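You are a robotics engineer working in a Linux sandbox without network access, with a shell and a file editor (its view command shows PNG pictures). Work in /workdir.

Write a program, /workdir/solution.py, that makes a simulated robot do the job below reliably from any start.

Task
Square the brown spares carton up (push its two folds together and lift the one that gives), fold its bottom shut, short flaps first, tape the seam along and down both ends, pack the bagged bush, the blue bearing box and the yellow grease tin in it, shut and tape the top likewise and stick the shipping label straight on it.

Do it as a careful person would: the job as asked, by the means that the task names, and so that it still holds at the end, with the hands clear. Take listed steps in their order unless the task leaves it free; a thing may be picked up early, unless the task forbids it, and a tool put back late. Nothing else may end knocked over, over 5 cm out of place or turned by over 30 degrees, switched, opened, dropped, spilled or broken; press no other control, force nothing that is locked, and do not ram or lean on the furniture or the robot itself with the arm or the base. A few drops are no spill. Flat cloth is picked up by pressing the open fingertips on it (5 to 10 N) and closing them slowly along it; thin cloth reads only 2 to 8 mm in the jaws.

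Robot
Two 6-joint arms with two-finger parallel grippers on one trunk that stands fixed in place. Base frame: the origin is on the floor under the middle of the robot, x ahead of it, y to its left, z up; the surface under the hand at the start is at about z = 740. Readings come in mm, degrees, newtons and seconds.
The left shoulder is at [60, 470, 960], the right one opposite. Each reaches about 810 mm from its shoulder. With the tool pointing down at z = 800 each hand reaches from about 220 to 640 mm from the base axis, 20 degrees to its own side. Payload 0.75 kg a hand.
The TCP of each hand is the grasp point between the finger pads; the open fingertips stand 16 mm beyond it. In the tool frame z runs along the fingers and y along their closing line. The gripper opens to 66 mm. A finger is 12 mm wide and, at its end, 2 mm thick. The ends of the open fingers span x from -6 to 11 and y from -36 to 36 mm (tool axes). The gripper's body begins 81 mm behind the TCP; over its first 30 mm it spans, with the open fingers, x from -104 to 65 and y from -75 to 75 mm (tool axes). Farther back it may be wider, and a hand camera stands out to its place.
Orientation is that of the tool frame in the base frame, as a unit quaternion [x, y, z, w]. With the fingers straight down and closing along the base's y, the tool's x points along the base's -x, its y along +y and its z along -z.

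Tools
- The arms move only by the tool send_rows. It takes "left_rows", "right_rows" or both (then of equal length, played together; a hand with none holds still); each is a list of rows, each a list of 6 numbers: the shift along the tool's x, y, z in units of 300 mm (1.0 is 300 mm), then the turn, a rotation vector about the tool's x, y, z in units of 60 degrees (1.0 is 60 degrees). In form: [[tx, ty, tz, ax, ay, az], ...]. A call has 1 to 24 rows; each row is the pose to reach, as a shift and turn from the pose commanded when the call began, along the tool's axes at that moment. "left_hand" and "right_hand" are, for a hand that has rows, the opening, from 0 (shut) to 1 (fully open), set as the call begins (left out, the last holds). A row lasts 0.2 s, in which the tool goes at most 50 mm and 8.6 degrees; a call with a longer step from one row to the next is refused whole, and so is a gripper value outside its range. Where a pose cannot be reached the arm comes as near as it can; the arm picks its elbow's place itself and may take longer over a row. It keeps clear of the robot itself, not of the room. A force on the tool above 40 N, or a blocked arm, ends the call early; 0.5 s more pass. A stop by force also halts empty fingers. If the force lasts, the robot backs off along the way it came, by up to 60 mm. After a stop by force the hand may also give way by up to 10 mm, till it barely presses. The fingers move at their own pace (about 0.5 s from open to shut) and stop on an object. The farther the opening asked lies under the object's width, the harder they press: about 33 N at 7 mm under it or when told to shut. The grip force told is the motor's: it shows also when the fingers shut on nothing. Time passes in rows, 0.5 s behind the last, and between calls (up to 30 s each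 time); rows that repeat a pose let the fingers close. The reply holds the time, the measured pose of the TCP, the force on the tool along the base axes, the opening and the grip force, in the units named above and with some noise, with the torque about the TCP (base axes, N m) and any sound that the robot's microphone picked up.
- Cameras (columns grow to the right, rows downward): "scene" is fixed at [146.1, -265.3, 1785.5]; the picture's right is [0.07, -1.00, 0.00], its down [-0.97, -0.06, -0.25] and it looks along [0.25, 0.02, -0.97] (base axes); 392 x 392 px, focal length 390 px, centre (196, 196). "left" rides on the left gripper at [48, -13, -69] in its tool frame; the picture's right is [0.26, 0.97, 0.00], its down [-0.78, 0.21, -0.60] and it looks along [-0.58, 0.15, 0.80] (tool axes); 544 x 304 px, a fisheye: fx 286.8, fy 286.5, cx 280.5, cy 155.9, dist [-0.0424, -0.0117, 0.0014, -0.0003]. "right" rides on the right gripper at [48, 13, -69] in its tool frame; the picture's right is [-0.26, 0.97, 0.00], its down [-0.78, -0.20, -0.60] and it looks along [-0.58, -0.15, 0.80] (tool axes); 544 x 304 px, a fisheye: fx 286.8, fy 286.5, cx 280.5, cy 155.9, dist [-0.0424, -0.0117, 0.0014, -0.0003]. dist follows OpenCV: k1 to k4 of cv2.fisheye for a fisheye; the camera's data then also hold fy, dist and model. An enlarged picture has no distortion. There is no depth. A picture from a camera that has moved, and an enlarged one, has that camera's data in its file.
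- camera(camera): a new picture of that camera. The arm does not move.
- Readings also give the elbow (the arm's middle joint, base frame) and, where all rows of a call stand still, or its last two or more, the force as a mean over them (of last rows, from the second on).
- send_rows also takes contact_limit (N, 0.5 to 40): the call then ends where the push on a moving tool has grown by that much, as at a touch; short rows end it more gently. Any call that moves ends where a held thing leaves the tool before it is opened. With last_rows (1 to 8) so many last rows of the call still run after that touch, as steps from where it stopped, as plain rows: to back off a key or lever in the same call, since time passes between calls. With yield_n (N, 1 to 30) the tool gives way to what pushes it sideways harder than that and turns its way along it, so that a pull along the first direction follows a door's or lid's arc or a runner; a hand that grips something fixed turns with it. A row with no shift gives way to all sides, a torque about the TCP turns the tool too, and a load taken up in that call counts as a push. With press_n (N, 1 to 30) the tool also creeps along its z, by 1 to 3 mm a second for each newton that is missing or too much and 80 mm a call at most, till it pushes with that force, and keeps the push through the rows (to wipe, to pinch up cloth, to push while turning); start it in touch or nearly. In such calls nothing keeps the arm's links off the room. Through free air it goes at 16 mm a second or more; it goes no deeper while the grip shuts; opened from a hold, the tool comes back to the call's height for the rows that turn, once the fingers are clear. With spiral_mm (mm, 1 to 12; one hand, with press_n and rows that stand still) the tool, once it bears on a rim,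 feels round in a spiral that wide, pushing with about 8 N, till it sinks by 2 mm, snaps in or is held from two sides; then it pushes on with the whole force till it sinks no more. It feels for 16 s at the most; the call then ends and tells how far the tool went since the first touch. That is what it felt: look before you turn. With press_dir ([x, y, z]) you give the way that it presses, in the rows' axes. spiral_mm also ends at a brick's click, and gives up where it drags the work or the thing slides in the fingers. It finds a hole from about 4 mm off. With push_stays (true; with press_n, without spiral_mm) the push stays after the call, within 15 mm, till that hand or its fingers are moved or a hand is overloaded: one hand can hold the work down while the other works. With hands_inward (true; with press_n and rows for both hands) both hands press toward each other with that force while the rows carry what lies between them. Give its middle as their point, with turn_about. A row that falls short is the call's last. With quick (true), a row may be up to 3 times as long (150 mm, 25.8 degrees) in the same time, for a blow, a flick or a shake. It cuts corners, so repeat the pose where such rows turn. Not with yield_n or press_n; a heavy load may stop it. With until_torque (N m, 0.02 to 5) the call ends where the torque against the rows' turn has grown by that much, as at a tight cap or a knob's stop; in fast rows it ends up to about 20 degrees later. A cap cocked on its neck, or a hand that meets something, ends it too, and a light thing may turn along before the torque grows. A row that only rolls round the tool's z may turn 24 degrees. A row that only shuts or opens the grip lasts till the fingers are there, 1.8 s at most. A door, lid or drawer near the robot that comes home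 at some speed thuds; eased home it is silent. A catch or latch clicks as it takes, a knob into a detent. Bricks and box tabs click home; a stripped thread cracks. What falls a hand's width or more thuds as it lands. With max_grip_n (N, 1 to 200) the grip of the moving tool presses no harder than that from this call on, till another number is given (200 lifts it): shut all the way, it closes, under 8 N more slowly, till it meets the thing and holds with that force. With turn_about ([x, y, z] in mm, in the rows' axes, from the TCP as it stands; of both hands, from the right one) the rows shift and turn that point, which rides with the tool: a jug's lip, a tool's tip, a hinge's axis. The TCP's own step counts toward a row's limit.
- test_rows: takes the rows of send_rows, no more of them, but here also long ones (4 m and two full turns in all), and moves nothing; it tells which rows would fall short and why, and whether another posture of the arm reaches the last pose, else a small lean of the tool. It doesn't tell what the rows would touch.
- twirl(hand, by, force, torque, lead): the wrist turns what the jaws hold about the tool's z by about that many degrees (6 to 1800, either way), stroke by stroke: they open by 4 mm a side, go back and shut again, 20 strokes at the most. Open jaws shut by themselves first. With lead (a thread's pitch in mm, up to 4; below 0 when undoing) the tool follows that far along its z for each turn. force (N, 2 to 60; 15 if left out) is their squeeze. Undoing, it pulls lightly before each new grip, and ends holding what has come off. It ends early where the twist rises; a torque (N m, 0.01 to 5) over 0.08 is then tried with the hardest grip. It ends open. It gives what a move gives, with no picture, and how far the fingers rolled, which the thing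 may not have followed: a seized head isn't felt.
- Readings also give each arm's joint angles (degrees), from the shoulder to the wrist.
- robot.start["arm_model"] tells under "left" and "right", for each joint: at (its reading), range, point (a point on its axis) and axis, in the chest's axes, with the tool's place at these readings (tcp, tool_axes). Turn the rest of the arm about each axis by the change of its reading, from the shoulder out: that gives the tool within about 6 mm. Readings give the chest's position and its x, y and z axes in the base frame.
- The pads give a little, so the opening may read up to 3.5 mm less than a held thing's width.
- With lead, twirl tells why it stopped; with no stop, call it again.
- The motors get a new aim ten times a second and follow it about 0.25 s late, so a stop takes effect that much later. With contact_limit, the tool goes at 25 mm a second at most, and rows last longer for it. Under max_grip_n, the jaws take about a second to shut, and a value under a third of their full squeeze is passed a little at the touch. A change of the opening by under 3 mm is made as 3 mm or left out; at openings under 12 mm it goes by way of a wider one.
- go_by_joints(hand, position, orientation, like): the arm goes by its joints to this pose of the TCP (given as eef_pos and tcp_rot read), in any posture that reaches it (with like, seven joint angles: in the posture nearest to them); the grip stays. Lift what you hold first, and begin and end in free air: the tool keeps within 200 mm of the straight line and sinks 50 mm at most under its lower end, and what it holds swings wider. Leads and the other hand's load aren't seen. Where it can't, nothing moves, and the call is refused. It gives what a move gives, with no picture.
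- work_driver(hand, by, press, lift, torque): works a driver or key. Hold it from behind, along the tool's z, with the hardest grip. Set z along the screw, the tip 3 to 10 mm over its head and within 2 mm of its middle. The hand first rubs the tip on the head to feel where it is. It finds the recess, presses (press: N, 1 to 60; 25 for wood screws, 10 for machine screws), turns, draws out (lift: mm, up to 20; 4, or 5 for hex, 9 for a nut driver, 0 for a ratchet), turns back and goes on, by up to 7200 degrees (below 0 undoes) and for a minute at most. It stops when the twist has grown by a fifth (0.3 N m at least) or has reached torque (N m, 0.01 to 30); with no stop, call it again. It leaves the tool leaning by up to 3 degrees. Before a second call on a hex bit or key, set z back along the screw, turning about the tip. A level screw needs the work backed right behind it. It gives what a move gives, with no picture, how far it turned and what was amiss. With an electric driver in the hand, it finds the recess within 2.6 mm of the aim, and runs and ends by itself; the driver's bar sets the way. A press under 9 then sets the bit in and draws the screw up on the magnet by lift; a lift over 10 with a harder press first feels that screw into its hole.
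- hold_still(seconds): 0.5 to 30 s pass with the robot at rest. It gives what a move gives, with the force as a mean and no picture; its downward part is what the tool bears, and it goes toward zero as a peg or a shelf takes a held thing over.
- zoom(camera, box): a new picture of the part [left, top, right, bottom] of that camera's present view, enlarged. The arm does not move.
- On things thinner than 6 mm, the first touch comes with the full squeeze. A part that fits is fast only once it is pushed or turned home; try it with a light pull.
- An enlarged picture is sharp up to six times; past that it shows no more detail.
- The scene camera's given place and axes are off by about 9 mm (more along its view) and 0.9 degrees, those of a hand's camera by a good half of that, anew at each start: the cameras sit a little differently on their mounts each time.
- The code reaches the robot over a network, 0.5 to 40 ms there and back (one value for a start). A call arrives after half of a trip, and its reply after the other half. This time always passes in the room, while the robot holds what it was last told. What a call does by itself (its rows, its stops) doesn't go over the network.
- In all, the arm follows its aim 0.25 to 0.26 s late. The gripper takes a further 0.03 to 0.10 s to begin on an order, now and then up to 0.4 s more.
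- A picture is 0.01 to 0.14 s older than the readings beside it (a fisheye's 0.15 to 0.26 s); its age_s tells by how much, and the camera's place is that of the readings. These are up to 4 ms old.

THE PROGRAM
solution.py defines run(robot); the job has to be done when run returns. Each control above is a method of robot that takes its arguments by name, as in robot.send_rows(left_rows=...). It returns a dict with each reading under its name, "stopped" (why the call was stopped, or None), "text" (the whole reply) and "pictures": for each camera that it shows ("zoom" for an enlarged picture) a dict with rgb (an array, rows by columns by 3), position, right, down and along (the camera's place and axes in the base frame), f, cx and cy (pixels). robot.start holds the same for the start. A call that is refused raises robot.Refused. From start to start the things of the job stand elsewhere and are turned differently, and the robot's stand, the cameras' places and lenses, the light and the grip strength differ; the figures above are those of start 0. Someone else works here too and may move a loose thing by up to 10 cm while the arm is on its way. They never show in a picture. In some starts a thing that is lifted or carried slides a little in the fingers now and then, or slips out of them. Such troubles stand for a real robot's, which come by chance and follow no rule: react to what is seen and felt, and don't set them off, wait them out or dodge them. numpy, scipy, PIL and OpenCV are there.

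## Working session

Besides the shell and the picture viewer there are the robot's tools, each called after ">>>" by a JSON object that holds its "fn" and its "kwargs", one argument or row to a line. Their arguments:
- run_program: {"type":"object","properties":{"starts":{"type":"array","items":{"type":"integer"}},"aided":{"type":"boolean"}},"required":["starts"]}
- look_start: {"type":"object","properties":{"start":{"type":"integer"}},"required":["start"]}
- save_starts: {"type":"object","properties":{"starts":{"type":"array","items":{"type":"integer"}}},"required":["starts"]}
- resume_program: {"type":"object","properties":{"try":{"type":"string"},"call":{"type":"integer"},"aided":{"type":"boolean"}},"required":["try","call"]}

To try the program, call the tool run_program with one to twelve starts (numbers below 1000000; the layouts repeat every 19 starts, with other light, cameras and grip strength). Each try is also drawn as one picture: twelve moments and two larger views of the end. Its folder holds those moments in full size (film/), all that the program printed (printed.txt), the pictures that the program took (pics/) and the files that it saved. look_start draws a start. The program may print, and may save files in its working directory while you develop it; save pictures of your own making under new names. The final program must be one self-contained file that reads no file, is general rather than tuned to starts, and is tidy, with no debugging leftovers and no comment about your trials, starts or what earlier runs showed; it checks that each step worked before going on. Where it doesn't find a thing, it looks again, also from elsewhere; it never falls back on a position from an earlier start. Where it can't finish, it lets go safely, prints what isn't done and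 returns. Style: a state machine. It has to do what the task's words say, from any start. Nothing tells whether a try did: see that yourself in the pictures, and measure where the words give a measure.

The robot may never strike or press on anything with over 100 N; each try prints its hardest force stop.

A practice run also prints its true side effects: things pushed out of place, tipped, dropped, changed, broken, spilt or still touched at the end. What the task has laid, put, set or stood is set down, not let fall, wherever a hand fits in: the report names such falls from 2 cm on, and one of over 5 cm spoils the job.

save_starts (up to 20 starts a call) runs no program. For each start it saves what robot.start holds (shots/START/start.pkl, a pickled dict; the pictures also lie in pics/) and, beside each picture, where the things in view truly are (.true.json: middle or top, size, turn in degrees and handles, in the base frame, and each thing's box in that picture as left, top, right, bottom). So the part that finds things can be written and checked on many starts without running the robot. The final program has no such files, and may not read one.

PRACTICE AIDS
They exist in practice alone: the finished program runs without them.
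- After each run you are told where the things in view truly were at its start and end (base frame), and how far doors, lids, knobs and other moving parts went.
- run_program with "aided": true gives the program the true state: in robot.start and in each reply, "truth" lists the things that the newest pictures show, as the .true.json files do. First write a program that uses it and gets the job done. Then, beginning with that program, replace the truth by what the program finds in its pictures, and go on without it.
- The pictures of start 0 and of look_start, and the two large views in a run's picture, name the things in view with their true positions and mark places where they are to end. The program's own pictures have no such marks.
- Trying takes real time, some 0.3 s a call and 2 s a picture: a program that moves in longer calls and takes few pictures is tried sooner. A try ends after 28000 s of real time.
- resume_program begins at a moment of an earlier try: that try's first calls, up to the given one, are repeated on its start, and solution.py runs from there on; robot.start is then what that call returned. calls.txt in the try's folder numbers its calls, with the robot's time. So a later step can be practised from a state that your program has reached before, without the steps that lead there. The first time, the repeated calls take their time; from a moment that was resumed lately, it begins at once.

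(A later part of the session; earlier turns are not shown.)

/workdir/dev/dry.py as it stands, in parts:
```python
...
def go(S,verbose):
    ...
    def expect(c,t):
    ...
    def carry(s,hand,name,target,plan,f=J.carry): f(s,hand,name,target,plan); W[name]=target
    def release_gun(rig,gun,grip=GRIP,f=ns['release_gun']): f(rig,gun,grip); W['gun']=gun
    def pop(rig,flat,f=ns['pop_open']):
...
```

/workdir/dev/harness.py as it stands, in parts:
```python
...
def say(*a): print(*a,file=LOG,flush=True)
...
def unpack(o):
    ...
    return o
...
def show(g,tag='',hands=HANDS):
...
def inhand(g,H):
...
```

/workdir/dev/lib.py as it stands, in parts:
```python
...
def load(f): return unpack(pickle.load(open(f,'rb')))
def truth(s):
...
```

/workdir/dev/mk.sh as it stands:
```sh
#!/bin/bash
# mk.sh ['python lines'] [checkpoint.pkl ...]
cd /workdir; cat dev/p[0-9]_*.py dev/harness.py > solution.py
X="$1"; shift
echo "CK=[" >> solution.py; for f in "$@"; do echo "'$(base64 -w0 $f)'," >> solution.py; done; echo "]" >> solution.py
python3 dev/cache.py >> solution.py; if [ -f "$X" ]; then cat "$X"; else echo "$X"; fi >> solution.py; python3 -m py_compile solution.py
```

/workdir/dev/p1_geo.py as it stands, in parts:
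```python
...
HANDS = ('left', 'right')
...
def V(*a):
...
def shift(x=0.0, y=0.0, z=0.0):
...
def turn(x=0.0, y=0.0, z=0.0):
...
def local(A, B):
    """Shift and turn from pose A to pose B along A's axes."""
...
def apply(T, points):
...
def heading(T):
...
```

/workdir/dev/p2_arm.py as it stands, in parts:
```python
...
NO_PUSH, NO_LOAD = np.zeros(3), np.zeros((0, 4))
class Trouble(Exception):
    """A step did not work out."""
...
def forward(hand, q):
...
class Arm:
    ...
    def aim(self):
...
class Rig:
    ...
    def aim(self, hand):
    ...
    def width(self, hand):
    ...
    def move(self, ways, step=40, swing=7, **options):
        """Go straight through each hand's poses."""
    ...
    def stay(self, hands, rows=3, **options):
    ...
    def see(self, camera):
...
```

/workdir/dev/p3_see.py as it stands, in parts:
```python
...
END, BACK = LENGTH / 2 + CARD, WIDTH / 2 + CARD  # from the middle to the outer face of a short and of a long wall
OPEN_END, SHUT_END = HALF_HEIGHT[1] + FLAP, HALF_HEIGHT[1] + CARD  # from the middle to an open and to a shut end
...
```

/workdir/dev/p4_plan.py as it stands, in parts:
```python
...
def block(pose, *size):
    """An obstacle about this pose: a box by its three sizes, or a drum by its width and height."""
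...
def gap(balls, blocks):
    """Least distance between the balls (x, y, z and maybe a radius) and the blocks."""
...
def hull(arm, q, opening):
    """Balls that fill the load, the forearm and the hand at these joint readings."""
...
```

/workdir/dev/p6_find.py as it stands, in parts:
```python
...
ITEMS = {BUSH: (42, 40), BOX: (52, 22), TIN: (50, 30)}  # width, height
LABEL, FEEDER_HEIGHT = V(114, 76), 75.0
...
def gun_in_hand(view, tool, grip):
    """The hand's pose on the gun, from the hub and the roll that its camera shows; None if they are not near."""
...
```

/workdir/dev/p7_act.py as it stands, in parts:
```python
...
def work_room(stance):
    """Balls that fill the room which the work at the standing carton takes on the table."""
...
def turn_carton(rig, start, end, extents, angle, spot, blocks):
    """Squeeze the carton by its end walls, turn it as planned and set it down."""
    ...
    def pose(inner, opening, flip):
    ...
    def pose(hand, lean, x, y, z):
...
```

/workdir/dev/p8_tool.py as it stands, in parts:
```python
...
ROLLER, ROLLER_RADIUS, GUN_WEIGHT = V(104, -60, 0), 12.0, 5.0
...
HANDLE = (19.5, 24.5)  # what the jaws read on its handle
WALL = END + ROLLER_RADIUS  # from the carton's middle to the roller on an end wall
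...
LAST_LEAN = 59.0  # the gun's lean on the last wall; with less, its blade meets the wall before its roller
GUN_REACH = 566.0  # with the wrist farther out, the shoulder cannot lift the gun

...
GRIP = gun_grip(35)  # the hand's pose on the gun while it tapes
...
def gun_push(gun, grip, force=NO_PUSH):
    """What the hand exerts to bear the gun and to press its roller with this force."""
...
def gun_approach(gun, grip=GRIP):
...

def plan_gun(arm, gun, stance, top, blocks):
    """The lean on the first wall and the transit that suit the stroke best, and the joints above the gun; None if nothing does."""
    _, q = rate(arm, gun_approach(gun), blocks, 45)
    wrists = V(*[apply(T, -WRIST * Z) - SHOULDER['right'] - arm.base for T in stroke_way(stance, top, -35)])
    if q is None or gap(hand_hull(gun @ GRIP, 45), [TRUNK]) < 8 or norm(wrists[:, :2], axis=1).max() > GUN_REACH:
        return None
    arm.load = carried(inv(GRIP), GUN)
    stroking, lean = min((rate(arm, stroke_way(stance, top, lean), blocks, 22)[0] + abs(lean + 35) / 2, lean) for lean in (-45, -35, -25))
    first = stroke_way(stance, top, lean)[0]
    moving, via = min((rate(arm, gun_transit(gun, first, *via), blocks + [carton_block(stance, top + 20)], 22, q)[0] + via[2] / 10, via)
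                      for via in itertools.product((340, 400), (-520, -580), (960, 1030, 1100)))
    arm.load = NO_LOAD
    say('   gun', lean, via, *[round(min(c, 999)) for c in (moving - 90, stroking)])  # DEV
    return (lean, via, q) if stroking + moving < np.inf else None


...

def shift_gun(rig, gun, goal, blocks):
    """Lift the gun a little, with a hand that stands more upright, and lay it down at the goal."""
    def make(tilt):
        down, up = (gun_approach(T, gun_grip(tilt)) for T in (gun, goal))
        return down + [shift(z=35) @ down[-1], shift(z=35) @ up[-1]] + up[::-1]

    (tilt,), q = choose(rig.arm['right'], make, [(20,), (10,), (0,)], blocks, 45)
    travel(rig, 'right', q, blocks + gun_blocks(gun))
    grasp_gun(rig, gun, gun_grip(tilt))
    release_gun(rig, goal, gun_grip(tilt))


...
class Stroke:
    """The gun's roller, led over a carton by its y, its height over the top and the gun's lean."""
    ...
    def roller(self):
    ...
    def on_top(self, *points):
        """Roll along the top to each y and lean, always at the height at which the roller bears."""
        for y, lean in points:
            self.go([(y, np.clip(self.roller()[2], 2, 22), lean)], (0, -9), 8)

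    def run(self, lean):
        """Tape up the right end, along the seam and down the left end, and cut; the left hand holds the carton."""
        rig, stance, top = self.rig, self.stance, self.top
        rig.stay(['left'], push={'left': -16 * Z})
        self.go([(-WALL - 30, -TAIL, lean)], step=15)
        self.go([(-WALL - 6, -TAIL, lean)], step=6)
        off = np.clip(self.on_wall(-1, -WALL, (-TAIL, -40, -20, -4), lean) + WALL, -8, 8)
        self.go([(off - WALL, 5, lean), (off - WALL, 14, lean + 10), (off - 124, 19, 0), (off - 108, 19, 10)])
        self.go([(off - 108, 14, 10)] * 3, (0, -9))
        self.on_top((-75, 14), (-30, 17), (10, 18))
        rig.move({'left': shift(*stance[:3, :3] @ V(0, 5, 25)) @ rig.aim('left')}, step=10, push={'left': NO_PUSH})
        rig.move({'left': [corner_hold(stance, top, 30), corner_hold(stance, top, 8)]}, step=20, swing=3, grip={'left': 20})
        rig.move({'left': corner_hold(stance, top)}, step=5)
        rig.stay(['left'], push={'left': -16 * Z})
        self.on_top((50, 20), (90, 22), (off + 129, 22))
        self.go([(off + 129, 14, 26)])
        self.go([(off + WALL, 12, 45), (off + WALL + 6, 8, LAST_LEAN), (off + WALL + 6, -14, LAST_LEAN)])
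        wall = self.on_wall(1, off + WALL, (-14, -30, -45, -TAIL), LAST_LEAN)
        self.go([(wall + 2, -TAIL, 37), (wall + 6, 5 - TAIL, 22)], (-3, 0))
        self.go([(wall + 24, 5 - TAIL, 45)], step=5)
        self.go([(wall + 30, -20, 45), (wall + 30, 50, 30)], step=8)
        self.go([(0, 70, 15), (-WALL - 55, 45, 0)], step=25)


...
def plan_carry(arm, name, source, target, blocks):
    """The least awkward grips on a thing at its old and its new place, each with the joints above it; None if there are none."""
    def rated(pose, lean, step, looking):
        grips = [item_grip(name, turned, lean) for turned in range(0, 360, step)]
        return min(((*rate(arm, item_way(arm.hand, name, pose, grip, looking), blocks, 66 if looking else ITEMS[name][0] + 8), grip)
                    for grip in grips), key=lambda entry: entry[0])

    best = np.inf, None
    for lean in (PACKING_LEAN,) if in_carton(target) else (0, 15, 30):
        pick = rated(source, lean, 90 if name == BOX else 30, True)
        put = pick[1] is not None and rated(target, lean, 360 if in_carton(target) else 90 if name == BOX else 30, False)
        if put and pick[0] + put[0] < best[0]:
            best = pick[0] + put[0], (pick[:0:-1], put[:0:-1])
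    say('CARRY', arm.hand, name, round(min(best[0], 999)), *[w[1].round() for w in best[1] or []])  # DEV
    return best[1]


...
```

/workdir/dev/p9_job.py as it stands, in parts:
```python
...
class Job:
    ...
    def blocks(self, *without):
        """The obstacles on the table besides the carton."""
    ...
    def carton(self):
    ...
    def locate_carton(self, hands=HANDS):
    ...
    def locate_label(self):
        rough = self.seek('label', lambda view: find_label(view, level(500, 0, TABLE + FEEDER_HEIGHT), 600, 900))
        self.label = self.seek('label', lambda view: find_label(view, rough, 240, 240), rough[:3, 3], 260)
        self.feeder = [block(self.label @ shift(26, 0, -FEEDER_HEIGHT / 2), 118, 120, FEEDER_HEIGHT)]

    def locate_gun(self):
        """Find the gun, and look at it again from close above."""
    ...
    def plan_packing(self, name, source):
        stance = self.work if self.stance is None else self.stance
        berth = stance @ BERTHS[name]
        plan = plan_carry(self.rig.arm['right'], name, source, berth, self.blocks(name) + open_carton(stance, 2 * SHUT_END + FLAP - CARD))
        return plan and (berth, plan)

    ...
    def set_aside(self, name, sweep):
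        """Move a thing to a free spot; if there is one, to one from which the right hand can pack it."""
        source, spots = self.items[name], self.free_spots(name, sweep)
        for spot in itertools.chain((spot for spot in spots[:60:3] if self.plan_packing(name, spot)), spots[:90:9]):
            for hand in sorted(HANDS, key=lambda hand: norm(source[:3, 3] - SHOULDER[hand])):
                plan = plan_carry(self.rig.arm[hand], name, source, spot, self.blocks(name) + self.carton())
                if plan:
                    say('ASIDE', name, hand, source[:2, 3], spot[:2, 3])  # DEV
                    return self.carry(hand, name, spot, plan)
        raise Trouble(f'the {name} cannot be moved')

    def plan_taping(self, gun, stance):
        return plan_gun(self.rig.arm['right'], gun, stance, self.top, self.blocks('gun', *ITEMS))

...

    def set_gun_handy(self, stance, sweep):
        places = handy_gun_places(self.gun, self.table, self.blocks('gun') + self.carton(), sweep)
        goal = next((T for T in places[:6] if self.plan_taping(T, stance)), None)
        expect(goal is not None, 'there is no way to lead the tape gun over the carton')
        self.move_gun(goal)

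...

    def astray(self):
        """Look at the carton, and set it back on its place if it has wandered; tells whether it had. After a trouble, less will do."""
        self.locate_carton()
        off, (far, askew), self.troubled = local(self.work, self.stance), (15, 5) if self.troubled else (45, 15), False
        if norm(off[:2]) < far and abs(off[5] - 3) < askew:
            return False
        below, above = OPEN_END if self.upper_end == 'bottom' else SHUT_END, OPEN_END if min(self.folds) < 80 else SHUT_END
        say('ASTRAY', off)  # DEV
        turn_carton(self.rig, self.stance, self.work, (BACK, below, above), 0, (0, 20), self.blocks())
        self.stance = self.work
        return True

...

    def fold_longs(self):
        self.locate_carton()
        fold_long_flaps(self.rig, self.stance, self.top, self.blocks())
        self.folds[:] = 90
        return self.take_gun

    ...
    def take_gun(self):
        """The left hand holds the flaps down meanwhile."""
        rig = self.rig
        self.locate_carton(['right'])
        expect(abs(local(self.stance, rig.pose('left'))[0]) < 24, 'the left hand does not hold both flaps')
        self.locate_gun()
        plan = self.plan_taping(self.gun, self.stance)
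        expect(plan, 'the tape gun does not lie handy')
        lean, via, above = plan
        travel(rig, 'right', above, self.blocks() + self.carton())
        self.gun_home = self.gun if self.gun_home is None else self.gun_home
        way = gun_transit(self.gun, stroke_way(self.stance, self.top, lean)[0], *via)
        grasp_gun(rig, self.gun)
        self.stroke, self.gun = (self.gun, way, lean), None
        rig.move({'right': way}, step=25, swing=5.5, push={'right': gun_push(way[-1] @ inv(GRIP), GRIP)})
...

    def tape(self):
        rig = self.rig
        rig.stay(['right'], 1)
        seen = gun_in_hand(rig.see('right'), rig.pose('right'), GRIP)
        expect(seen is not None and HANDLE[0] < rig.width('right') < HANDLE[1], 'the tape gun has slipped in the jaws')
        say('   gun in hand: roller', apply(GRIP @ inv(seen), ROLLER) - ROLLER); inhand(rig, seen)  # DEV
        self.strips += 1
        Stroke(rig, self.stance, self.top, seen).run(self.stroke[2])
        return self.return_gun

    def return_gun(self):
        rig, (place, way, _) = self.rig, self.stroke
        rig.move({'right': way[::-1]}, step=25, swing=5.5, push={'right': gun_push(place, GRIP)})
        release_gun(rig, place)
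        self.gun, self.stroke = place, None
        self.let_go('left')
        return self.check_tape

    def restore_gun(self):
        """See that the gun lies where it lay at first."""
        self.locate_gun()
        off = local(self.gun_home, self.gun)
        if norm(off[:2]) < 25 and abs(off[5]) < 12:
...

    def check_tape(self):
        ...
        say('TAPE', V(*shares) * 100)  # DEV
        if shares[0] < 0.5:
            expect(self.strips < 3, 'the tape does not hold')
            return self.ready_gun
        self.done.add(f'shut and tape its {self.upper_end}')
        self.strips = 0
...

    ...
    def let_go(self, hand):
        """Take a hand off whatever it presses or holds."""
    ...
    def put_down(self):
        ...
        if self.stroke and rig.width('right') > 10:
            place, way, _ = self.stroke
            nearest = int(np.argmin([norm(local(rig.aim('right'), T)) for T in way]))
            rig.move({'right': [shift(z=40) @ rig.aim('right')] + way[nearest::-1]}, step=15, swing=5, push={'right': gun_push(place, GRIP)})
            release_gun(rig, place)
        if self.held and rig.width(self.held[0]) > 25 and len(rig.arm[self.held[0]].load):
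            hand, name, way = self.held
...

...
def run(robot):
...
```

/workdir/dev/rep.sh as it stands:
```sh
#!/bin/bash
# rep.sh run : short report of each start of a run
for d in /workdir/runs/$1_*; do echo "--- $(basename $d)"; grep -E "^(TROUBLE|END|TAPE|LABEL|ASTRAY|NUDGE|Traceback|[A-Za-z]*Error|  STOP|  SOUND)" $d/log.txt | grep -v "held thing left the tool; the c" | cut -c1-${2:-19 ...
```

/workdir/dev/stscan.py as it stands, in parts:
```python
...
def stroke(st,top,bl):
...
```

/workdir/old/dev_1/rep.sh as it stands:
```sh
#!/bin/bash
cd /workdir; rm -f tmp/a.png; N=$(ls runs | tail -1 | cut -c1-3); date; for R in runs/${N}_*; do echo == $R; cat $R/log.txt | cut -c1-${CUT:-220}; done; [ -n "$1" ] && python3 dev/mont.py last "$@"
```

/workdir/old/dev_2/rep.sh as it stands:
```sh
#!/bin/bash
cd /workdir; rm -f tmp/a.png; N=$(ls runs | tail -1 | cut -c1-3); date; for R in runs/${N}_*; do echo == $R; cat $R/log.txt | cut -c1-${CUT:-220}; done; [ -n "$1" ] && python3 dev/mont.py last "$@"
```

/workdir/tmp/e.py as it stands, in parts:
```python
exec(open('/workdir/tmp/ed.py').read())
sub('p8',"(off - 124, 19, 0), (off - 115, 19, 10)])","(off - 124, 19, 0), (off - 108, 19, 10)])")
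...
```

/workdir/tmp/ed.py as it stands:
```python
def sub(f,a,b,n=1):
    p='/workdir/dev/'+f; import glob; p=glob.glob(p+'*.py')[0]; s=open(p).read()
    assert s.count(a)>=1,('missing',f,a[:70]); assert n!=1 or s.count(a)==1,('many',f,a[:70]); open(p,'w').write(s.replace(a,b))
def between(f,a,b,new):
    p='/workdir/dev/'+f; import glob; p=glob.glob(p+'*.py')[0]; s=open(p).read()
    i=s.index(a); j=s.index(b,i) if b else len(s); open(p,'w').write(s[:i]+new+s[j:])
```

```bash
cd /workdir; dev/rep.sh 070 170 | grep -v "^TAPE\|^LABEL" | head -50; ls -d runs/039* runs/040* runs/059*; for r in runs/039* runs/040* runs/059*; do echo $r; grep -n -B4 -A3 -E "left the tool|SOUND" $r/log.txt | tail -14 | cut -c1-200; done
```

```text
--- 070_start0
TROUBLE tape the tape gun has slipped in the jaws | expect:113 < tape:2057
  STOP #415 stopped in row 6 (right hand): the force on the tool passed its limit at 41 N (the readings are from after the stop); the commanded pose is now the measured o
ASTRAY [-5.3 -1.   0.   0.   0.  -5.5]
END t 982 calls 584 [] {'tape': 1}
--- 070_start13
  STOP #207 stopped in row 6 (left hand): the force on the tool passed its limit at 44 N (the readings are from after the stop); the commanded pose is now the measured on
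TROUBLE tape stopped in row 6 (left hand): the force on the tool passed its limit at 44 N (the readings are from after the stop); the commanded pose is now the measured o
ASTRAY [ -4.5  97.8   0.    0.    0.  -26.8]
TROUBLE fold_longs a long flap does not go down | expect:113 < fold_long_flaps:1451 < fold_longs:2032
ASTRAY [-55.   -6.7   0.    0.    0.    7.3]
TROUBLE fold_longs the long flaps do not lie flat | expect:113 < fold_long_flaps:1458 < fold_longs:2032
ASTRAY [-42.5   7.3   0.    0.    0.   10.5]
TROUBLE tape the tape gun has slipped in the jaws | expect:113 < tape:2057
ASTRAY [-43.3  -5.1   0.    0.    0.    6.7]
TROUBLE fold_longs the long flaps do not lie flat | expect:113 < fold_long_flaps:1458 < fold_longs:2032
ASTRAY [-42.2   2.6   0.    0.    0.    8.3]
TROUBLE fold_longs the long flaps do not lie flat | expect:113 < fold_long_flaps:1458 < fold_longs:2032
END t 756 calls 455 ['shut and tape its bottom', 'pack the bagged bush', 'pack the blue bearing box', 'pack the yellow grease tin', 'shut and tape its top', 'stick the la
--- 070_start18
TROUBLE make_room the flat carton does not follow the hand | expect:113 < make_room:1963
TROUBLE make_room the flat carton does not follow the hand | expect:113 < make_room:1963
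TROUBLE make_room the flat carton does not follow the hand | expect:113 < make_room:1963
TROUBLE make_room the flat carton does not follow the hand | expect:113 < make_room:1963
END t 268 calls 170 ['square the carton', 'shut and tape its bottom', 'pack the bagged bush', 'pack the blue bearing box', 'pack the yellow grease tin', 'shut and tape it
--- 070_start3
ASTRAY [-34.6  93.8   0.    0.    0.  -10.5]
TROUBLE ready_gun the tape gun is not to be seen | seek:1816 < locate_gun:1851 < ready_gun:2024
ASTRAY [ 84.3 211.3   0.    0.    0.   37.8]
TROUBLE ready_gun the arms find no clear way to turn the carton | expect:113 < turn_carton:1327 < astray:2016 < ready_gun:2022
ASTRAY [ 64.8 235.5   0.    0.    0.   37.9]
TROUBLE ready_gun the arms find no clear way to turn the carton | expect:113 < turn_carton:1327 < astray:2016 < ready_gun:2022
ASTRAY [ 64.5 235.8   0.    0.    0.   37.9]
TROUBLE ready_gun the arms find no clear way to turn the carton | expect:113 < turn_carton:1327 < astray:2016 < ready_gun:2022
END t 431 calls 265 ['shut and tape its bottom', 'pack the bagged bush', 'pack the blue bearing box', 'pack the yellow grease tin', 'shut and tape its top', 'stick the la
--- 070_start5
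TROUBLE ready_gun there is no way to lead the tape gun over the carton | expect:113 < set_gun_handy:1917 < ready_gun:2027
ASTRAY [ 5.5  5.   0.   0.   0.  -5.6]
END t 902 calls 536 [] {'ready_gun': 1}
--- 070_start7
  STOP #82 stopped in row 2 (left hand): the force on the tool passed its limit at 40 N (the readings are from after the stop); the commanded pose is now the measured one
TROUBLE make_room stopped in row 2 (left hand): the force on the tool passed its limit at 40 N (the readings are from after the stop); the commanded pose is now the measu
END t 873 calls 524 [] {'make_room': 1}
runs/039_start13
runs/040_start13
runs/059_start13
runs/039_start13
1-resumed 672.9
2-0.03 ok [-19.7  -0.2 110.3  -5.7  73.2 147.4] [ 363.6 -593.8  961.7] 21.6 134.5
3-0.2 ok [-15.4  -3.2 114.2 -11.6  52.4 126.8] [ 416.7 -599.   966.3] 23.5 135.6
4:  STOP #77 stopped (right hand): the held thing left the tool; the commanded pose is now the measured one
5:0.4 the right arm was stopped: stopped (right hand): the held thing left the tool; the commanded pose is now the measured one
6-0.55 ok [ -6.7  -9.  122.7 -27.    9.5  87.2] [ 507.8 -537.8 1034. ] 0.0 137.8
7-0.7 ok [ -3.1 -11.4 126.3 -29.1  -8.7  65.3] [ 520.1 -481.7 1075.5] 0.0 138.9
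8-0.85 ok [  0.1 -13.8 130.2 -35.8 -27.7  48.4] [ 507.2 -415.8 1116.7] 0.0 140.0
runs/040_start13
9-CHECKPOINT longs call 86 t 120.8
10-GUN [97, 999] [-36. -10. 139.  46.  33.  99.] [ 10. -18. 110.  24.  35. -36.]
11-#92 lift r p [ 367 -589  963] e [ 0.2 -0.5  1.4] [ 0.2 -0.4  0.2] F [ 1  0 -6] w 21.8 q [-36 -16 134  37  42 110]
12-   TRUTH k1 carton@[ 279 -219  876] y-59.0 t90 bbf=90 btf=0 bw=92 fbf=90 ftf=1 lbf=90 ltf=-0 lw=88 rbf=90 red tape gun@[ 402 -569  968] y10.0 t8
13:  STOP #95 stopped in row 6 (right hand): the held thing left the tool; the commanded pose is now the measured one
14-#95 lift r p [ 467 -347 1149] e [0. 0. 0.] [ 0. -0.  0.] F [0 1 0] w 0.0 q [ 10 -18 109  24  35 -37]
15-# 96 [-186.   25.    5.] roller [   4.9 -189.6   36.5] F [-1.6  0.4 -0.2] T [-0.1 -0.1  0.1] w 0.0 L [  1.  96. 209.] [0. 0. 5.]
16-   TRUTH as carton@[ 278 -216  876] y-58.0 t90 bbf=86 btf=0 bw=92 fbf=86 ftf=1 lbf=90 ltf=0 lw=88 rbf=90 rw=88
runs/059_start13
21-#120 at r p [ 365 -587  759] e [-1.5 -1.2  0.6] F [-5  1 12] w 45.1 q [-36  23 145 117  27  21]
22-== tape #125 t 198
23-   gun in hand: roller [ 0.3 -2.9 -1.3]
24-   INHAND mid [ 3.8  7.  -2.4] handle [ 3.3  6.8 -2.9] roller~ [ 4.4  7.4 -1.6] w 21.8 28.3
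25:  STOP #130 stopped in row 12 (right hand): the held thing left the tool; the commanded pose is now the measured one
26:TROUBLE tape stopped in row 12 (right hand): the held thing left the tool; the commanded pose is now the measured one | order:249 < play:303 < move:278 < go:1584 < run:1618 < tape:2048
27-== check_tape #135 t 213
28-END t 213 calls 135 ['shut and tape its bottom', 'pack the bagged bush', 'pack the blue bearing box', 'pack the yellow grease tin', 'shut and tape its top', 'stick the label on'] {'tape': 1}
```

```bash
cd /workdir; grep -nE "^==|^#.* at r|gun in hand|INHAND|^# [0-9]|TROUBLE" runs/070_start13/log.txt | sed -n '12,60p' | cut -c1-170; echo; grep -nE "gun in hand|INHAND|^# [0-9]|TROUBLE|== tape" runs/070_start0/log.txt | cut -c1-170 | sed -n '1,4p;28,36p'; cat runs/059_start13/calls.txt | tail -16 | cut -c1-160; cat runs/070_start0/printed.txt | tail
```

```text
87:#177 at r p [ 367 -588  759] e [ 0.6 -3.   1.2] F [-4  1  8] w 44.8 q [-36  23 145 117  27  20]
88:== tape #182 t 273
89:   gun in hand: roller [-1.1 -2.4 -9.9]
90:   INHAND mid [ 2.9  7.8 -2.2] handle [ 3.   6.8 -1.7] roller~ [ 2.7  9.3 -2.9] w 21.8 27.6
91:# 187 [-165.7  -57.   -35. ] [0. 0.] roller [  -3.2 -166.5  -56.9] w 21.8 felt -0.1 L [ 12.  95. 203.]
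92:# 188 [-141.7  -57.   -35. ] [0. 0.] roller [  -3.1 -144.7  -56.1] w 21.8 felt -0.0 L [  9. 101. 182.]
93:# 189 [-135.7  -57.   -35. ] [5. 0.] roller [  -2.4 -122.8  -52.3] w 21.8 felt -0.1 L [  9. 101. 182.]
94:# 190 [-130.7  -57.   -35. ] [5. 0.] roller [  -2.9 -119.   -51.3] w 21.8 felt 0.6 L [  9. 101. 181.]
95:# 191 [-125.7  -57.   -35. ] [5. 0.] roller [  -2.8 -118.5  -52.6] w 21.8 felt 1.7 L [  9. 101. 181.]
96:# 192 [-120.7  -57.   -35. ] [5. 0.] roller [  -2.9 -117.9  -53.5] w 21.8 felt 3.1 L [  9. 101. 180.]
97:# 193 [-120.7  -57.   -35. ] [7.5 0. ] roller [  -2.4 -117.4  -53.2] w 21.8 felt 4.8 L [  9. 101. 180.]
98:# 194 [-120.7  -40.   -35. ] [8.3 0. ] roller [  -4.6 -113.9  -38.3] w 22.1 felt 5.1 L [  9. 101. 180.]
99:# 195 [-120.7  -20.   -35. ] [8.3 0. ] roller [  -4.3 -112.8  -17.7] w 22.1 felt 5.4 L [  9. 101. 180.]
100:# 196 [-120.7   -4.   -35. ] [8.3 0. ] roller [  -4.4 -112.9   -1.5] w 22.1 felt 5.0 L [  9. 102. 180.]
101:# 198 [-100.   19.   10.] [0. 0.] roller [   0.3 -104.3   24.7] w 21.8 felt -0.0 L [  9. 101. 180.]
102:# 199 [-100.   14.   10.] [ 0. -9.] roller [  -5.9 -104.6   12.1] w 21.8 felt -0.2 L [  9. 101. 180.]
103:# 200 [-75.   12.1  14. ] [ 0. -9.] roller [  -8.3 -104.2    4.5] w 22.1 felt 3.7 L [  9. 101. 180.]
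104:# 201 [-30.    4.5  17. ] [ 0. -9.] roller [ -4.6 -84.3   2.9] w 23.2 felt 6.8 L [  8. 102. 179.]
105:# 202 [10.   2.9 18. ] [ 0. -9.] roller [ -4.2 -77.9   2.5] w 23.8 felt -12.0 L [  8. 103. 179.]
107:TROUBLE tape stopped in row 6 (left hand): the force on the tool passed its limit at 44 N (the readings are from after the stop); the commanded pose is now the measur
109:== check_tape #212 t 327
116:== ready_gun #220 t 339
126:== ready_gun #233 t 364
134:== fold_longs #241 t 378
147:TROUBLE fold_longs a long flap does not go down | expect:113 < fold_long_flaps:1451 < fold_longs:2032
148:== ready_gun #263 t 420
158:== ready_gun #274 t 439
165:== fold_longs #280 t 450
181:TROUBLE fold_longs the long flaps do not lie flat | expect:113 < fold_long_flaps:1458 < fold_longs:2032
182:== ready_gun #303 t 490
192:== ready_gun #314 t 510
199:== fold_longs #320 t 520
216:== take_gun #338 t 550
220:#346 at r p [ 540 -525  760] e [-1.8 -0.9  2. ] F [-4  0  6] w 44.8 q [-20  44  91  45  52  62]
221:== tape #351 t 575
222:TROUBLE tape the tape gun has slipped in the jaws | expect:113 < tape:2057
224:== check_tape #364 t 606
231:== ready_gun #372 t 617
241:== ready_gun #385 t 639
248:== fold_longs #392 t 650
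264:TROUBLE fold_longs the long flaps do not lie flat | expect:113 < fold_long_flaps:1458 < fold_longs:2032
265:== ready_gun #415 t 690
275:== ready_gun #426 t 706
282:== fold_longs #432 t 717
298:TROUBLE fold_longs the long flaps do not lie flat | expect:113 < fold_long_flaps:1458 < fold_longs:2032

88:== tape #184 t 284
89:   gun in hand: roller [ 0.4 -1.2 -0.2]
90:   INHAND mid [2.1 3.5 2.2] handle [2.7 3.4 1.3] roller~ [1.2 3.7 3.5] w 21.8 32.7
91:# 189 [-165.7  -57.   -35. ] [0. 0.] roller [  -1.9 -164.2  -57.6] w 21.8 felt -0.1 L [  7.  95. 205.]
115:# 220 [173.  50.  30.] [0. 0.] roller [ -1.5 172.4  48.3] w 22.2 felt -0.3 L [ 67.  95. 203.]
116:# 221 [-190.7   45.     0. ] [0. 0.] roller [  -1.1 -193.2   45.7] w 22.0 felt 0.2 L [ 67.  95. 203.]
241:== tape #408 t 675
242:TROUBLE tape the tape gun has slipped in the jaws | expect:113 < tape:2057
287:== tape #475 t 799
288:   gun in hand: roller [ 1.5 -1.7 -2.4]
289:   INHAND mid [3.1 4.4 0.9] handle [2.6 3.5 0.3] roller~ [3.8 5.8 1.7] w 21.8 33.2
290:# 480 [-165.7  -57.   -35. ] [0. 0.] roller [   1.8 -167.6  -56.9] w 21.8 felt -0.0 L [  5.  96. 121.]
291:# 481 [-141.7  -57.   -35. ] [0. 0.] roller [   4.3 -144.3  -56.8] w 21.8 felt -0.1 L [  5.  96. 121.]
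120 180.1 s send_rows
121 182.0 s send_rows
122 183.3 s send_rows
123 188.8 s send_rows
124 194.1 s send_rows
125 198.5 s send_rows
126 199.3 s send_rows
127 199.3 s camera
128 199.6 s zoom
129 200.7 s send_rows
130 204.2 s send_rows
131 205.5 s send_rows
132 207.3 s send_rows
133 209.3 s go_by_joints
134 211.0 s send_rows
135 213.1 s go_by_joints
tape: the tape gun has slipped in the jaws
Done.
```

```bash
cd /workdir; grep -E "gun in hand|INHAND" runs/068*/log.txt runs/070*/log.txt | cut -c1-150; grep -E "^TAPE" runs/068*/log.txt runs/070*/log.txt; python3 dev/mont.py 070 3 420 2>/dev/null; ls runs/070_start5/*.png | grep -E "seam|wall"; sed -n 1,40p dev/mont.py
```

```text
runs/070_start0/log.txt:   gun in hand: roller [ 0.4 -1.2 -0.2]
runs/070_start0/log.txt:   INHAND mid [2.1 3.5 2.2] handle [2.7 3.4 1.3] roller~ [1.2 3.7 3.5] w 21.8 32.7
runs/070_start0/log.txt:   gun in hand: roller [ 1.5 -1.7 -2.4]
runs/070_start0/log.txt:   INHAND mid [3.1 4.4 0.9] handle [2.6 3.5 0.3] roller~ [3.8 5.8 1.7] w 21.8 33.2
runs/070_start13/log.txt:   gun in hand: roller [-1.1 -2.4 -9.9]
runs/070_start13/log.txt:   INHAND mid [ 2.9  7.8 -2.2] handle [ 3.   6.8 -1.7] roller~ [ 2.7  9.3 -2.9] w 21.8 27.6
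runs/070_start3/log.txt:   gun in hand: roller [ -4.   -3.8 -35.6]
runs/070_start3/log.txt:   INHAND mid [2.1 2.6 0.5] handle [ 2.4 -0.6 -0.2] roller~ [1.6 7.3 1.5] w 21.8 23.5
runs/070_start5/log.txt:   gun in hand: roller [  2.5   1.4 -11.5]
runs/070_start5/log.txt:   INHAND mid [-0.5  1.5  3.6] handle [-0.6  2.7  3.4] roller~ [-0.2 -0.2  3.9] w 21.8 21.4
runs/070_start5/log.txt:   gun in hand: roller [ -2.3  -1.6 -39. ]
runs/070_start5/log.txt:   INHAND mid [0.8 2.5 1.8] handle [0.5 1.8 0.7] roller~ [1.2 3.5 3.4] w 21.8 22.1
runs/070_start7/log.txt:   gun in hand: roller [-1.9  0.2 -5.5]
runs/070_start7/log.txt:   INHAND mid [ 2.  -1.8  0.1] handle [ 2.3 -2.9 -1. ] roller~ [ 1.5 -0.2  1.8] w 21.9 30.4
runs/070_start7/log.txt:   gun in hand: roller [ -3.7  -4.3 -10. ]
runs/070_start7/log.txt:   INHAND mid [ 3.9 -0.4 -0.7] handle [ 3.6 -1.9 -3. ] roller~ [4.4 1.7 2.6] w 21.9 30.9
runs/070_start0/log.txt:TAPE [100. 100. 100.]
runs/070_start0/log.txt:TAPE [0. 0. 0.]
runs/070_start0/log.txt:TAPE [100. 100. 100.]
runs/070_start13/log.txt:TAPE [0. 0. 0.]
runs/070_start13/log.txt:TAPE [0. 0. 0.]
runs/070_start3/log.txt:TAPE [0. 0. 0.]
runs/070_start5/log.txt:TAPE [100. 100. 100.]
runs/070_start5/log.txt:TAPE [100. 100. 100.]
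runs/070_start7/log.txt:TAPE [100. 100. 100.]
runs/070_start7/log.txt:TAPE [100. 100. 100.]
runs/070_start5/seam232.png
runs/070_start5/seam477.png
runs/070_start5/wall235.png
runs/070_start5/wall238.png
runs/070_start5/wall480.png
runs/070_start5/wall483.png
import sys,cv2,numpy as np,glob,os
# usage: mont.py run cols width names...
key=sorted(os.listdir('/workdir/runs'))[-1][:3] if sys.argv[1]=='last' else sys.argv[1]
runs=sorted(glob.glob('/workdir/runs/'+key)) or sorted(glob.glob('/workdir/runs/'+key+'*'))
cols=int(sys.argv[2]); W=int(sys.argv[3])
fs=[]
for run in runs:
    for n in sys.argv[4:]: fs+=sorted(glob.glob(run+'/'+n+'.png'),key=lambda f:[int(t) if t.isdigit() else t for t in __import__('re').split(r'(\d+)',f)])
ims=[]
for f in fs:
    im=cv2.imread(f); im=cv2.resize(im,(W,int(im.shape[0]*W/im.shape[1])),interpolation=cv2.INTER_CUBIC if W>im.shape[1] else cv2.INTER_AREA)
    cv2.putText(im,(f.split('start')[-1].split('/')[0]+':' if len(runs)>1 else '')+os.path.basename(f)[:-4],(4,16),0,0.55,(255,0,255),2); ims.append(im)
rows=[]
for i in range(0,len(ims),cols):
    r=ims[i:i+cols]; H=max(x.shape[0] for x in r)
    r=[np.vstack([x,np.zeros((H-x.shape[0],W,3),np.uint8)]) for x in r]
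    while len(r)<cols: r.append(np.zeros((H,W,3),np.uint8))
    rows.append(np.hstack(r))
cv2.imwrite('/workdir/tmp/a.png',np.vstack(rows)); print(run,len(fs))
```

```bash
cd /workdir; ls runs/070_start0/ | grep -E "v41|ck_40|ck_41"; cat > tmp/q.py <<'E'
exec(open('/workdir/dev/lib.py').read())
v=load('runs/070_start0/v410r.pkl'); print([ (t['name'],t['centre'],t.get('yaw'),t.get('tilt'),t.get('handles')) for t in v.truth if 'gun' in t['name']])
n,p,st=pickle.load(open('runs/070_start0/ck_408_tape.pkl','rb')); job=unpack(p); tool=job.rig.pose('right')
t=[t for t in v.truth if 'gun' in t['name']]
if t:
  t=t[0]; print('mid in tool',apply(inv(tool),t['centre']),'nominal',apply(inv(GRIP),V(-38,-10,0)),'handle',apply(inv(tool),t['handles'][0]),apply(inv(GRIP),V(-131.4,-27,0)))
for a in range(-40,41,10):
  for dx in (-15,0,15):
    g=GRIP@shift(dx)@turn(y=a); s=gun_in_hand(v,tool,g)
    if s is not None: print(a,dx,local(GRIP,s))
E
python3 tmp/q.py; grep -n -A8 "== tape #408" runs/070_start0/log.txt | cut -c1-200; python3 dev/mont.py 070_start0 2 640 v186r v410r
```

```text
ck_408_tape.pkl
v410r.pkl
v410r.png
[('red tape gun', [481.0, -399.0, 1040.0], 8.0, 93, [[470.0, -384.0, 1133.0]])]
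mid in tool [ 16.9 -20.8  38.7] nominal [ 34.2 -17.   10.5] handle [-57.8  -3.5 -17. ] [-42.3  -0.  -43.1]
241:== tape #408 t 675
242-TROUBLE tape the tape gun has slipped in the jaws | expect:113 < tape:2057
243-  STOP #415 stopped in row 6 (right hand): the force on the tool passed its limit at 41 N (the readings are from after the stop); the commanded pose is now the measured one
244-== check_tape #420 t 705
245-   STANCE [ 351.1 -188.3] 23.7 share 0.92 400
246-   stance err [-1.4 -0.9  0.7]
247-   TRUTH  carton@[ 432 -153  792] y-67.0 t90 pe gun@[ 455 -616  769] y9.0 t0
248-CHOSE left look_from.make [ 0.   0.4 -0.9 -0.7] 3 [ 65.  12. 108.   9.  25. -24.]
249-CHOSE right look_from.make [60.  -0.1  1.1 -0.7] 8 [-21.  38. 101.  57. 101.  -0.]
/workdir/runs/070_start0 2
```

View /workdir/tmp/a.png

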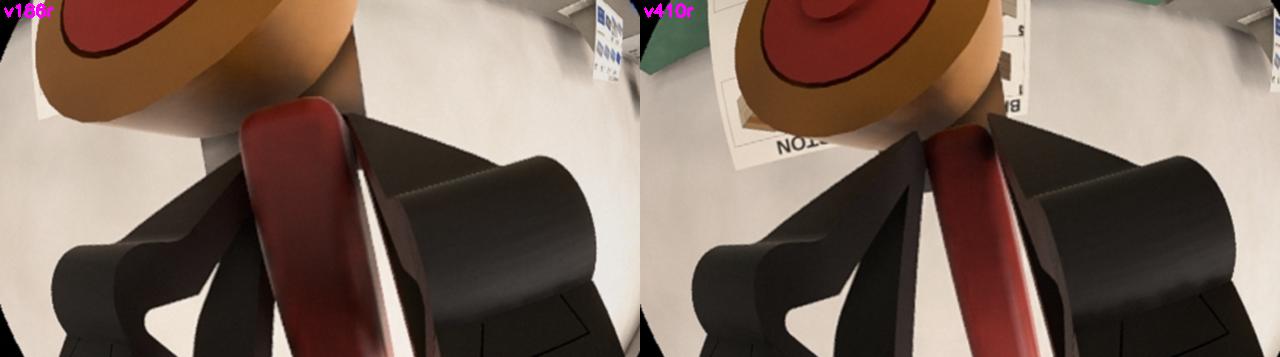

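```bash
cd /workdir; grep -n -B9 -A12 "STOP #82" runs/070_start7/log.txt | grep -v "CARRY right bagged bush 999" | cut -c1-220; sed -n 76,86p runs/070_start7/calls.txt; ls runs/070_start7/ck_0*
```

```text
11-== make_room #73 t 77
12-STANCE plan [ 385. -185.] 31 46
13-PLAN [ 422.5 -146.7   -0.1] -> [ 422.5 -146.7   -0.1] 45 room, cost (15, 110)
14-   gun -35 (340, -580, 960) 66 39
15-   ITEM bagged [482.  21.] err [ 3.2 -2.6] 0 z [740.0, 780.0] tilt 0
16-CARRY right bagged bush 53 [ 80.  38.  80. -31.  55.  80.] [  35.   20.   75.   24.  101. -124.]
17-CARRY left bagged bush 86 [ 59.  32.  94. -34.  32.  45.] [  50.   35.   83.   26.   66. -104.]
18-ASIDE bagged bush left [482.2  21.4] [316.  44.]
19-   ITEM bagged [483.  20.] err [ 4.4 -3.6] 0 z [740.0, 780.0] tilt 0
20:  STOP #82 stopped in row 2 (left hand): the force on the tool passed its limit at 40 N (the readings are from after the stop); the commanded pose is now the measured one
21-TROUBLE make_room stopped in row 2 (left hand): the force on the tool passed its limit at 40 N (the readings are from after the stop); the commanded pose is now the measured one | order:249 < play:303 < stay:306 < set
22-== make_room #84 t 97
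23-STANCE plan [ 385. -185.] 31 46
24-PLAN [ 422.5 -146.7   -0.1] -> [ 422.5 -146.7   -0.1] 45 room, cost (15, 110)
25-   gun -35 (340, -580, 960) 66 39
26-   ITEM bagged [482.  21.] err [ 3.1 -2.8] 0 z [740.0, 780.0] tilt 0
27-CARRY right bagged bush 53 [ 80.  38.  80. -31.  55.  80.] [  35.   20.   75.   24.  101. -124.]
28-CARRY left bagged bush 86 [ 59.  32.  94. -34.  32.  45.] [  50.   35.   83.   26.   66. -104.]
29-ASIDE bagged bush left [482.1  21.2] [316.  44.]
30-   ITEM bagged [479.  23.] err [-0.5 -1.5] 0 z [740.0, 780.0] tilt 0
31-#94 at l p [470   7 772] e [ -9.3 -14.6   1.2] F [-7  1  6] w 65.3 q [ 54  51  72 -29  30  34]
32-#99 down l p [316  46 769] e [0.7 2.5 1.1] F [-1  4  7] w 41.0 q [  50   45   85   30   57 -112]
76 79.4 s zoom
77 87.3 s zoom
78 89.7 s go_by_joints
79 90.7 s send_rows
80 90.7 s camera
81 92.2 s send_rows
82 93.3 s send_rows
83 95.0 s send_rows
84 97.0 s go_by_joints
85 97.0 s camera
86 97.1 s zoom
runs/070_start7/ck_000_survey.pkl
runs/070_start7/ck_009_calibrate.pkl
runs/070_start7/ck_057_survey.pkl
runs/070_start7/ck_073_make_room.pkl
runs/070_start7/ck_084_make_room.pkl
```

```bash
cd /workdir; cat > tmp/q.py <<'E'
exec(open('/workdir/dev/lib.py').read())
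n,p,st=pickle.load(open('runs/070_start7/ck_084_make_room.pkl','rb')); job=unpack(p); arm=job.rig.arm['left']
T=truth(7); print(T['label feeder'], job.label[:3,3], heading(job.label))
for q in (V(54,51,72,-29,30,34),):
    B=hull(arm,q,66); d=[(round(gap(b[None],job.feeder)),i,b.round()) for i,b in enumerate(B)]
    for e in sorted(d,key=lambda e:e[0])[:6]: print(e, apply(inv(forward('left',q+arm.offset)),e[2][:3]-arm.base).round())
E
python3 tmp/q.py; python3 dev/mont.py 070_start7 2 640 v080l v090l; ls runs/070_start7/film | head -20
```

```text
{'name': 'label feeder', 'centre': [576.0, 80.0, 777.0], 'size': [120.0, 118.0, 75.0], 'yaw': -90.0, 'tilt': 0, 'foot_top_z': [740.0, 815.0], 'box': [65, 135, 128, 194]} [553.5  78.  815. ] 0.0
(18, 28, array([497.,  37., 766.,   6.])) [ 2. 37.  9.]
(22, 26, array([489.,  44., 782.,   9.])) [  2.  39. -11.]
(25, 24, array([481.,  52., 800.,  14.])) [  2.  41. -32.]
(31, 22, array([471.,  62., 822.,  19.])) [  2.  44. -58.]
(53, 8, array([471.,  84., 860.,  14.])) [ -8.  63. -96.]
(56, 6, array([461.,  91., 852.,  14.])) [  7.  63. -96.]
/workdir/runs/070_start7 2
00_0s.png
01_38s.png
02_73s.png
03_79s.png
04_127s.png
05_206s.png
06_288s.png
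07_409s.png
08_507s.png
09_625s.png
10_730s.png
11_873s.png
```

View /workdir/tmp/a.png

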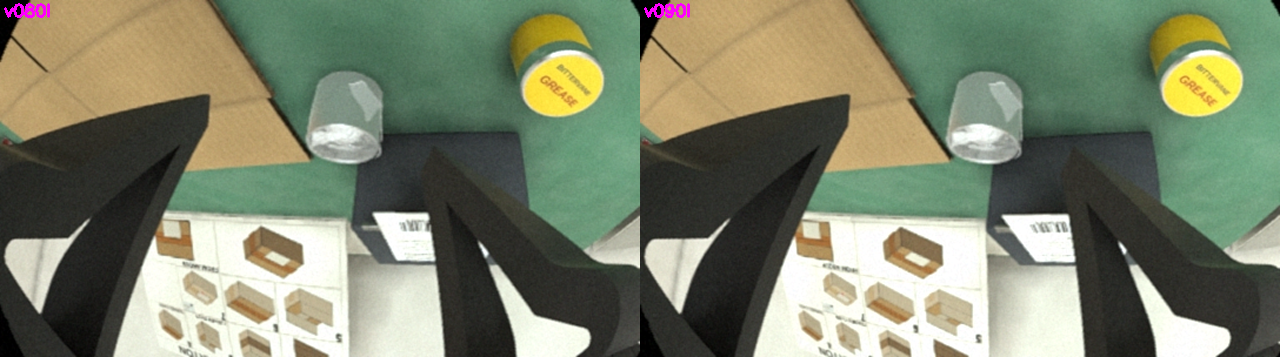

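```bash
cd /workdir; python3 - <<'E'
exec(open('/workdir/tmp/ed.py').read())
sub('p9',"118, 120, FEEDER_HEIGHT)]","118, 120, FEEDER_HEIGHT), block(self.label, *LABEL, 4)]")
# carry plans with their cost
sub('p8','''    """The least awkward grips on a thing at its old and its new place, each with the joints above it; None if there are none."""''',
'''    """The cost of the least awkward grips on a thing at its old and its new place; these, each with the joints above it, or None."""''')
sub('p8','''*[w[1].round() for w in best[1] or []])  # DEV
    return best[1]''','''*[w[1].round() for w in best[1] or []])  # DEV
    return best''')
sub('p9',"        plan = plan_carry(self.rig.arm['right'], name, source, berth,","        _, plan = plan_carry(self.rig.arm['right'], name, source, berth,")
between('p9',"            for hand in sorted(HANDS, key=lambda hand: norm(source","        raise Trouble(f'the {name} cannot be moved')","""            plans = {hand: plan_carry(self.rig.arm[hand], name, source, spot, self.blocks(name) + self.carton()) for hand in HANDS}
            hand = min(HANDS, key=lambda hand: plans[hand][0])
            if plans[hand][1]:
                say('ASIDE', name, hand, source[:2, 3], spot[:2, 3])  # DEV
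                return self.carry(hand, name, spot, plans[hand][1])
""")
# gun
between('p8','def release_gun','def shift_gun','''def lower(rig, hand, pose, heights, **options):
    """Lower the hand toward the pose, step by step, until its load rests on something; returns the height that is left."""
    for z in heights:
        rig.move({hand: shift(z=z) @ pose}, step=6, **options)
        lag = rig.pose(hand)[2, 3] - rig.aim(hand)[2, 3]
        if lag > 6:
            break
    return z + lag


def release_gun(rig, gun, grip=GRIP):
    """From above its place, lay the gun down and let go."""
    way = gun_approach(gun, grip)
    rig.move({'right': shift(z=60) @ way[2]}, step=25, swing=5, push={'right': gun_push(gun, grip)})
    height = lower(rig, 'right', way[2], (42, 28, 14, 0))
    show(rig, 'down', ['right'])  # DEV
    rig.move({'right': shift(z=height) @ way[2]}, push={'right': NO_PUSH})
    rig.arm['right'].load = NO_LOAD
    rig.move({'right': [rig.aim('right')] * 3 + [shift(z=height) @ T for T in way[1::-1]]}, step=20, grip={'right': 45})


''')
sub('p8','''def plan_gun(arm, gun, stance, top, blocks):''','''def plan_gun(arm, gun, stance, top, blocks, spare):''')
sub('p8',"> GUN_REACH:","> GUN_REACH - spare:")
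sub('p8',"GUN_REACH = 566.0","GUN_REACH = 572.0")
sub('p8','''        rig.stay(['left'], push={'left': -16 * Z})
        self.go([(-WALL - 30''','''        rig.stay(['left'], push={'left': -16 * Z})
        expect(abs(rig.pose('left')[2, 3] - rig.aim('left')[2, 3]) < 12, 'the long flaps do not lie flat')
        self.go([(-WALL - 30''')
sub('p8','''            self.go([(y, np.clip(self.roller()[2], 2, 22), lean)], (0, -9), 8)
''','''            self.go([(y, np.clip(self.roller()[2], 2, 22), lean)], (0, -9), 8)
            expect(y - self.roller()[1] < 20, 'the roller is stuck on the seam')
''')
sub('p9','''    def plan_taping(self, gun, stance):
        return plan_gun(self.rig.arm['right'], gun, stance, self.top, self.blocks('gun', *ITEMS))''','''    def plan_taping(self, gun, stance, spare=6):
        return plan_gun(self.rig.arm['right'], gun, stance, self.top, self.blocks('gun', *ITEMS), spare)''')
sub('p9',"        plan = self.plan_taping(self.gun, self.stance)\n","        plan = self.plan_taping(self.gun, self.stance, 0)\n")
between('p9','    def astray(self)','    def fold_longs','''    def astray(self, strict=False):
        """Look at the carton, and set it back on its place if it has wandered; tells whether it had. After a trouble, less will do."""
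        self.locate_carton()
        off, (far, askew), self.troubled = local(self.work, self.stance), (12, 4) if strict or self.troubled else (45, 15), False
        if norm(off[:2]) < far and abs(off[5] - 2) < askew:
            return False
        below, above = OPEN_END if self.upper_end == 'bottom' else SHUT_END, OPEN_END if min(self.folds) < 80 else SHUT_END
        say('ASTRAY', off)  # DEV
        turn_carton(self.rig, self.stance, self.work, (BACK, below, above), 0, (0, 20), self.blocks())
        self.stance = self.work
        return True

    def ready_gun(self):
        """Before the left hand is tied up, see that carton and gun lie so that the right hand can tape."""
        if self.astray():
            return self.ready_gun
        self.locate_gun()
        if self.plan_taping(self.gun, self.stance):
            return self.fold_longs
        if not self.astray(strict=True):
            self.set_gun_handy(self.stance, work_room(self.stance))
        return self.ready_gun

''')
between('p9','    def tape(self)','    def restore_gun','''    def tape(self):
        """See how the gun sits in the jaws; tape if it sits well, else take it anew."""
        rig = self.rig
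        rig.stay(['right'], 1)
        expect(rig.width('right') > 10, 'the tape gun has slipped out of the jaws')
        seen = gun_in_hand(rig.see('right'), rig.pose('right'), GRIP)
        if seen is not None: say('   gun in hand: roller', apply(GRIP @ inv(seen), ROLLER) - ROLLER, local(GRIP, seen)); inhand(rig, seen)  # DEV
        if seen is None or norm(local(GRIP, seen)[:3]) > 12 or not HANDLE[0] < rig.width('right') < HANDLE[1]:
            print('tape: the tape gun has slid in the jaws')
            say('SLID')  # DEV
            self.lay_gun_back()
            return self.take_gun
        Stroke(rig, self.stance, self.top, seen).run(self.stroke[2])
        after = gun_in_hand(rig.see('right'), rig.pose('right'), seen); say('   gun after', after is not None and local(seen, after))  # DEV
        return self.return_gun

    def return_gun(self):
        self.lay_gun_back()
        self.let_go('left')
        return self.check_tape

''')
sub('p9','''    def set_gun_handy(self''','''    def lay_gun_back(self):
        rig, (place, way, _) = self.rig, self.stroke
        nearest = int(np.argmin([norm(local(rig.aim('right'), T)) for T in way]))
        rig.move({'right': way[nearest::-1]}, step=25, swing=5.5, push={'right': gun_push(place, GRIP)})
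        release_gun(rig, place)
        self.gun, self.stroke = place, None

    def set_gun_handy(self''')
sub('p9','''            place, way, _ = self.stroke
            nearest = int(np.argmin([norm(local(rig.aim('right'), T)) for T in way]))
            rig.move({'right': [shift(z=40) @ rig.aim('right')] + way[nearest::-1]}, step=15, swing=5, push={'right': gun_push(place, GRIP)})
            release_gun(rig, place)
''','''            rig.move({'right': shift(z=40) @ rig.aim('right')}, step=15, push={'right': gun_push(rig.aim('right') @ inv(GRIP), GRIP)})
            self.lay_gun_back()
''')
sub('p9','''        if shares[0] < 0.5:
            expect(self.strips < 3, 'the tape does not hold')
            return self.ready_gun
''','''        self.strips += 1
        if shares[0] < 0.5:
            print('check_tape: the seam is not taped')
            return self.ready_gun if self.strips < 3 else None
''')
E
sed -i 's/(TROUBLE|END|/(TROUBLE|SLID|END|/' dev/rep.sh
dev/mk.sh ''; time timeout 570 python3 dev/dry.py 2,4,6,7,8,9 | grep -E "^(----|END|TROUBLE|Trace|  File|.*Error)" | cut -c1-170
```

```text
---- 2
END t 1072 calls 581 ['shut and tape its bottom', 'pack the bagged bush', 'pack the blue bearing box', 'pack the yellow grease tin', 'shut and tape its top', 'stick the l
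---- 4
END t 998 calls 544 ['shut and tape its bottom', 'pack the bagged bush', 'pack the blue bearing box', 'pack the yellow grease tin', 'shut and tape its top', 'stick the la
---- 6
END t 1052 calls 564 ['shut and tape its bottom', 'pack the bagged bush', 'pack the blue bearing box', 'pack the yellow grease tin', 'shut and tape its top', 'stick the l
---- 7
END t 1058 calls 563 ['shut and tape its bottom', 'pack the bagged bush', 'pack the blue bearing box', 'pack the yellow grease tin', 'shut and tape its top', 'stick the l
---- 8
END t 1067 calls 603 ['shut and tape its bottom', 'pack the bagged bush', 'pack the blue bearing box', 'pack the yellow grease tin', 'shut and tape its top', 'stick the l
---- 9
END t 1022 calls 544 ['shut and tape its bottom', 'pack the bagged bush', 'pack the blue bearing box', 'pack the yellow grease tin', 'shut and tape its top', 'stick the l
real	1m18.896s
user	2m17.693s
sys	0m0.373s
```

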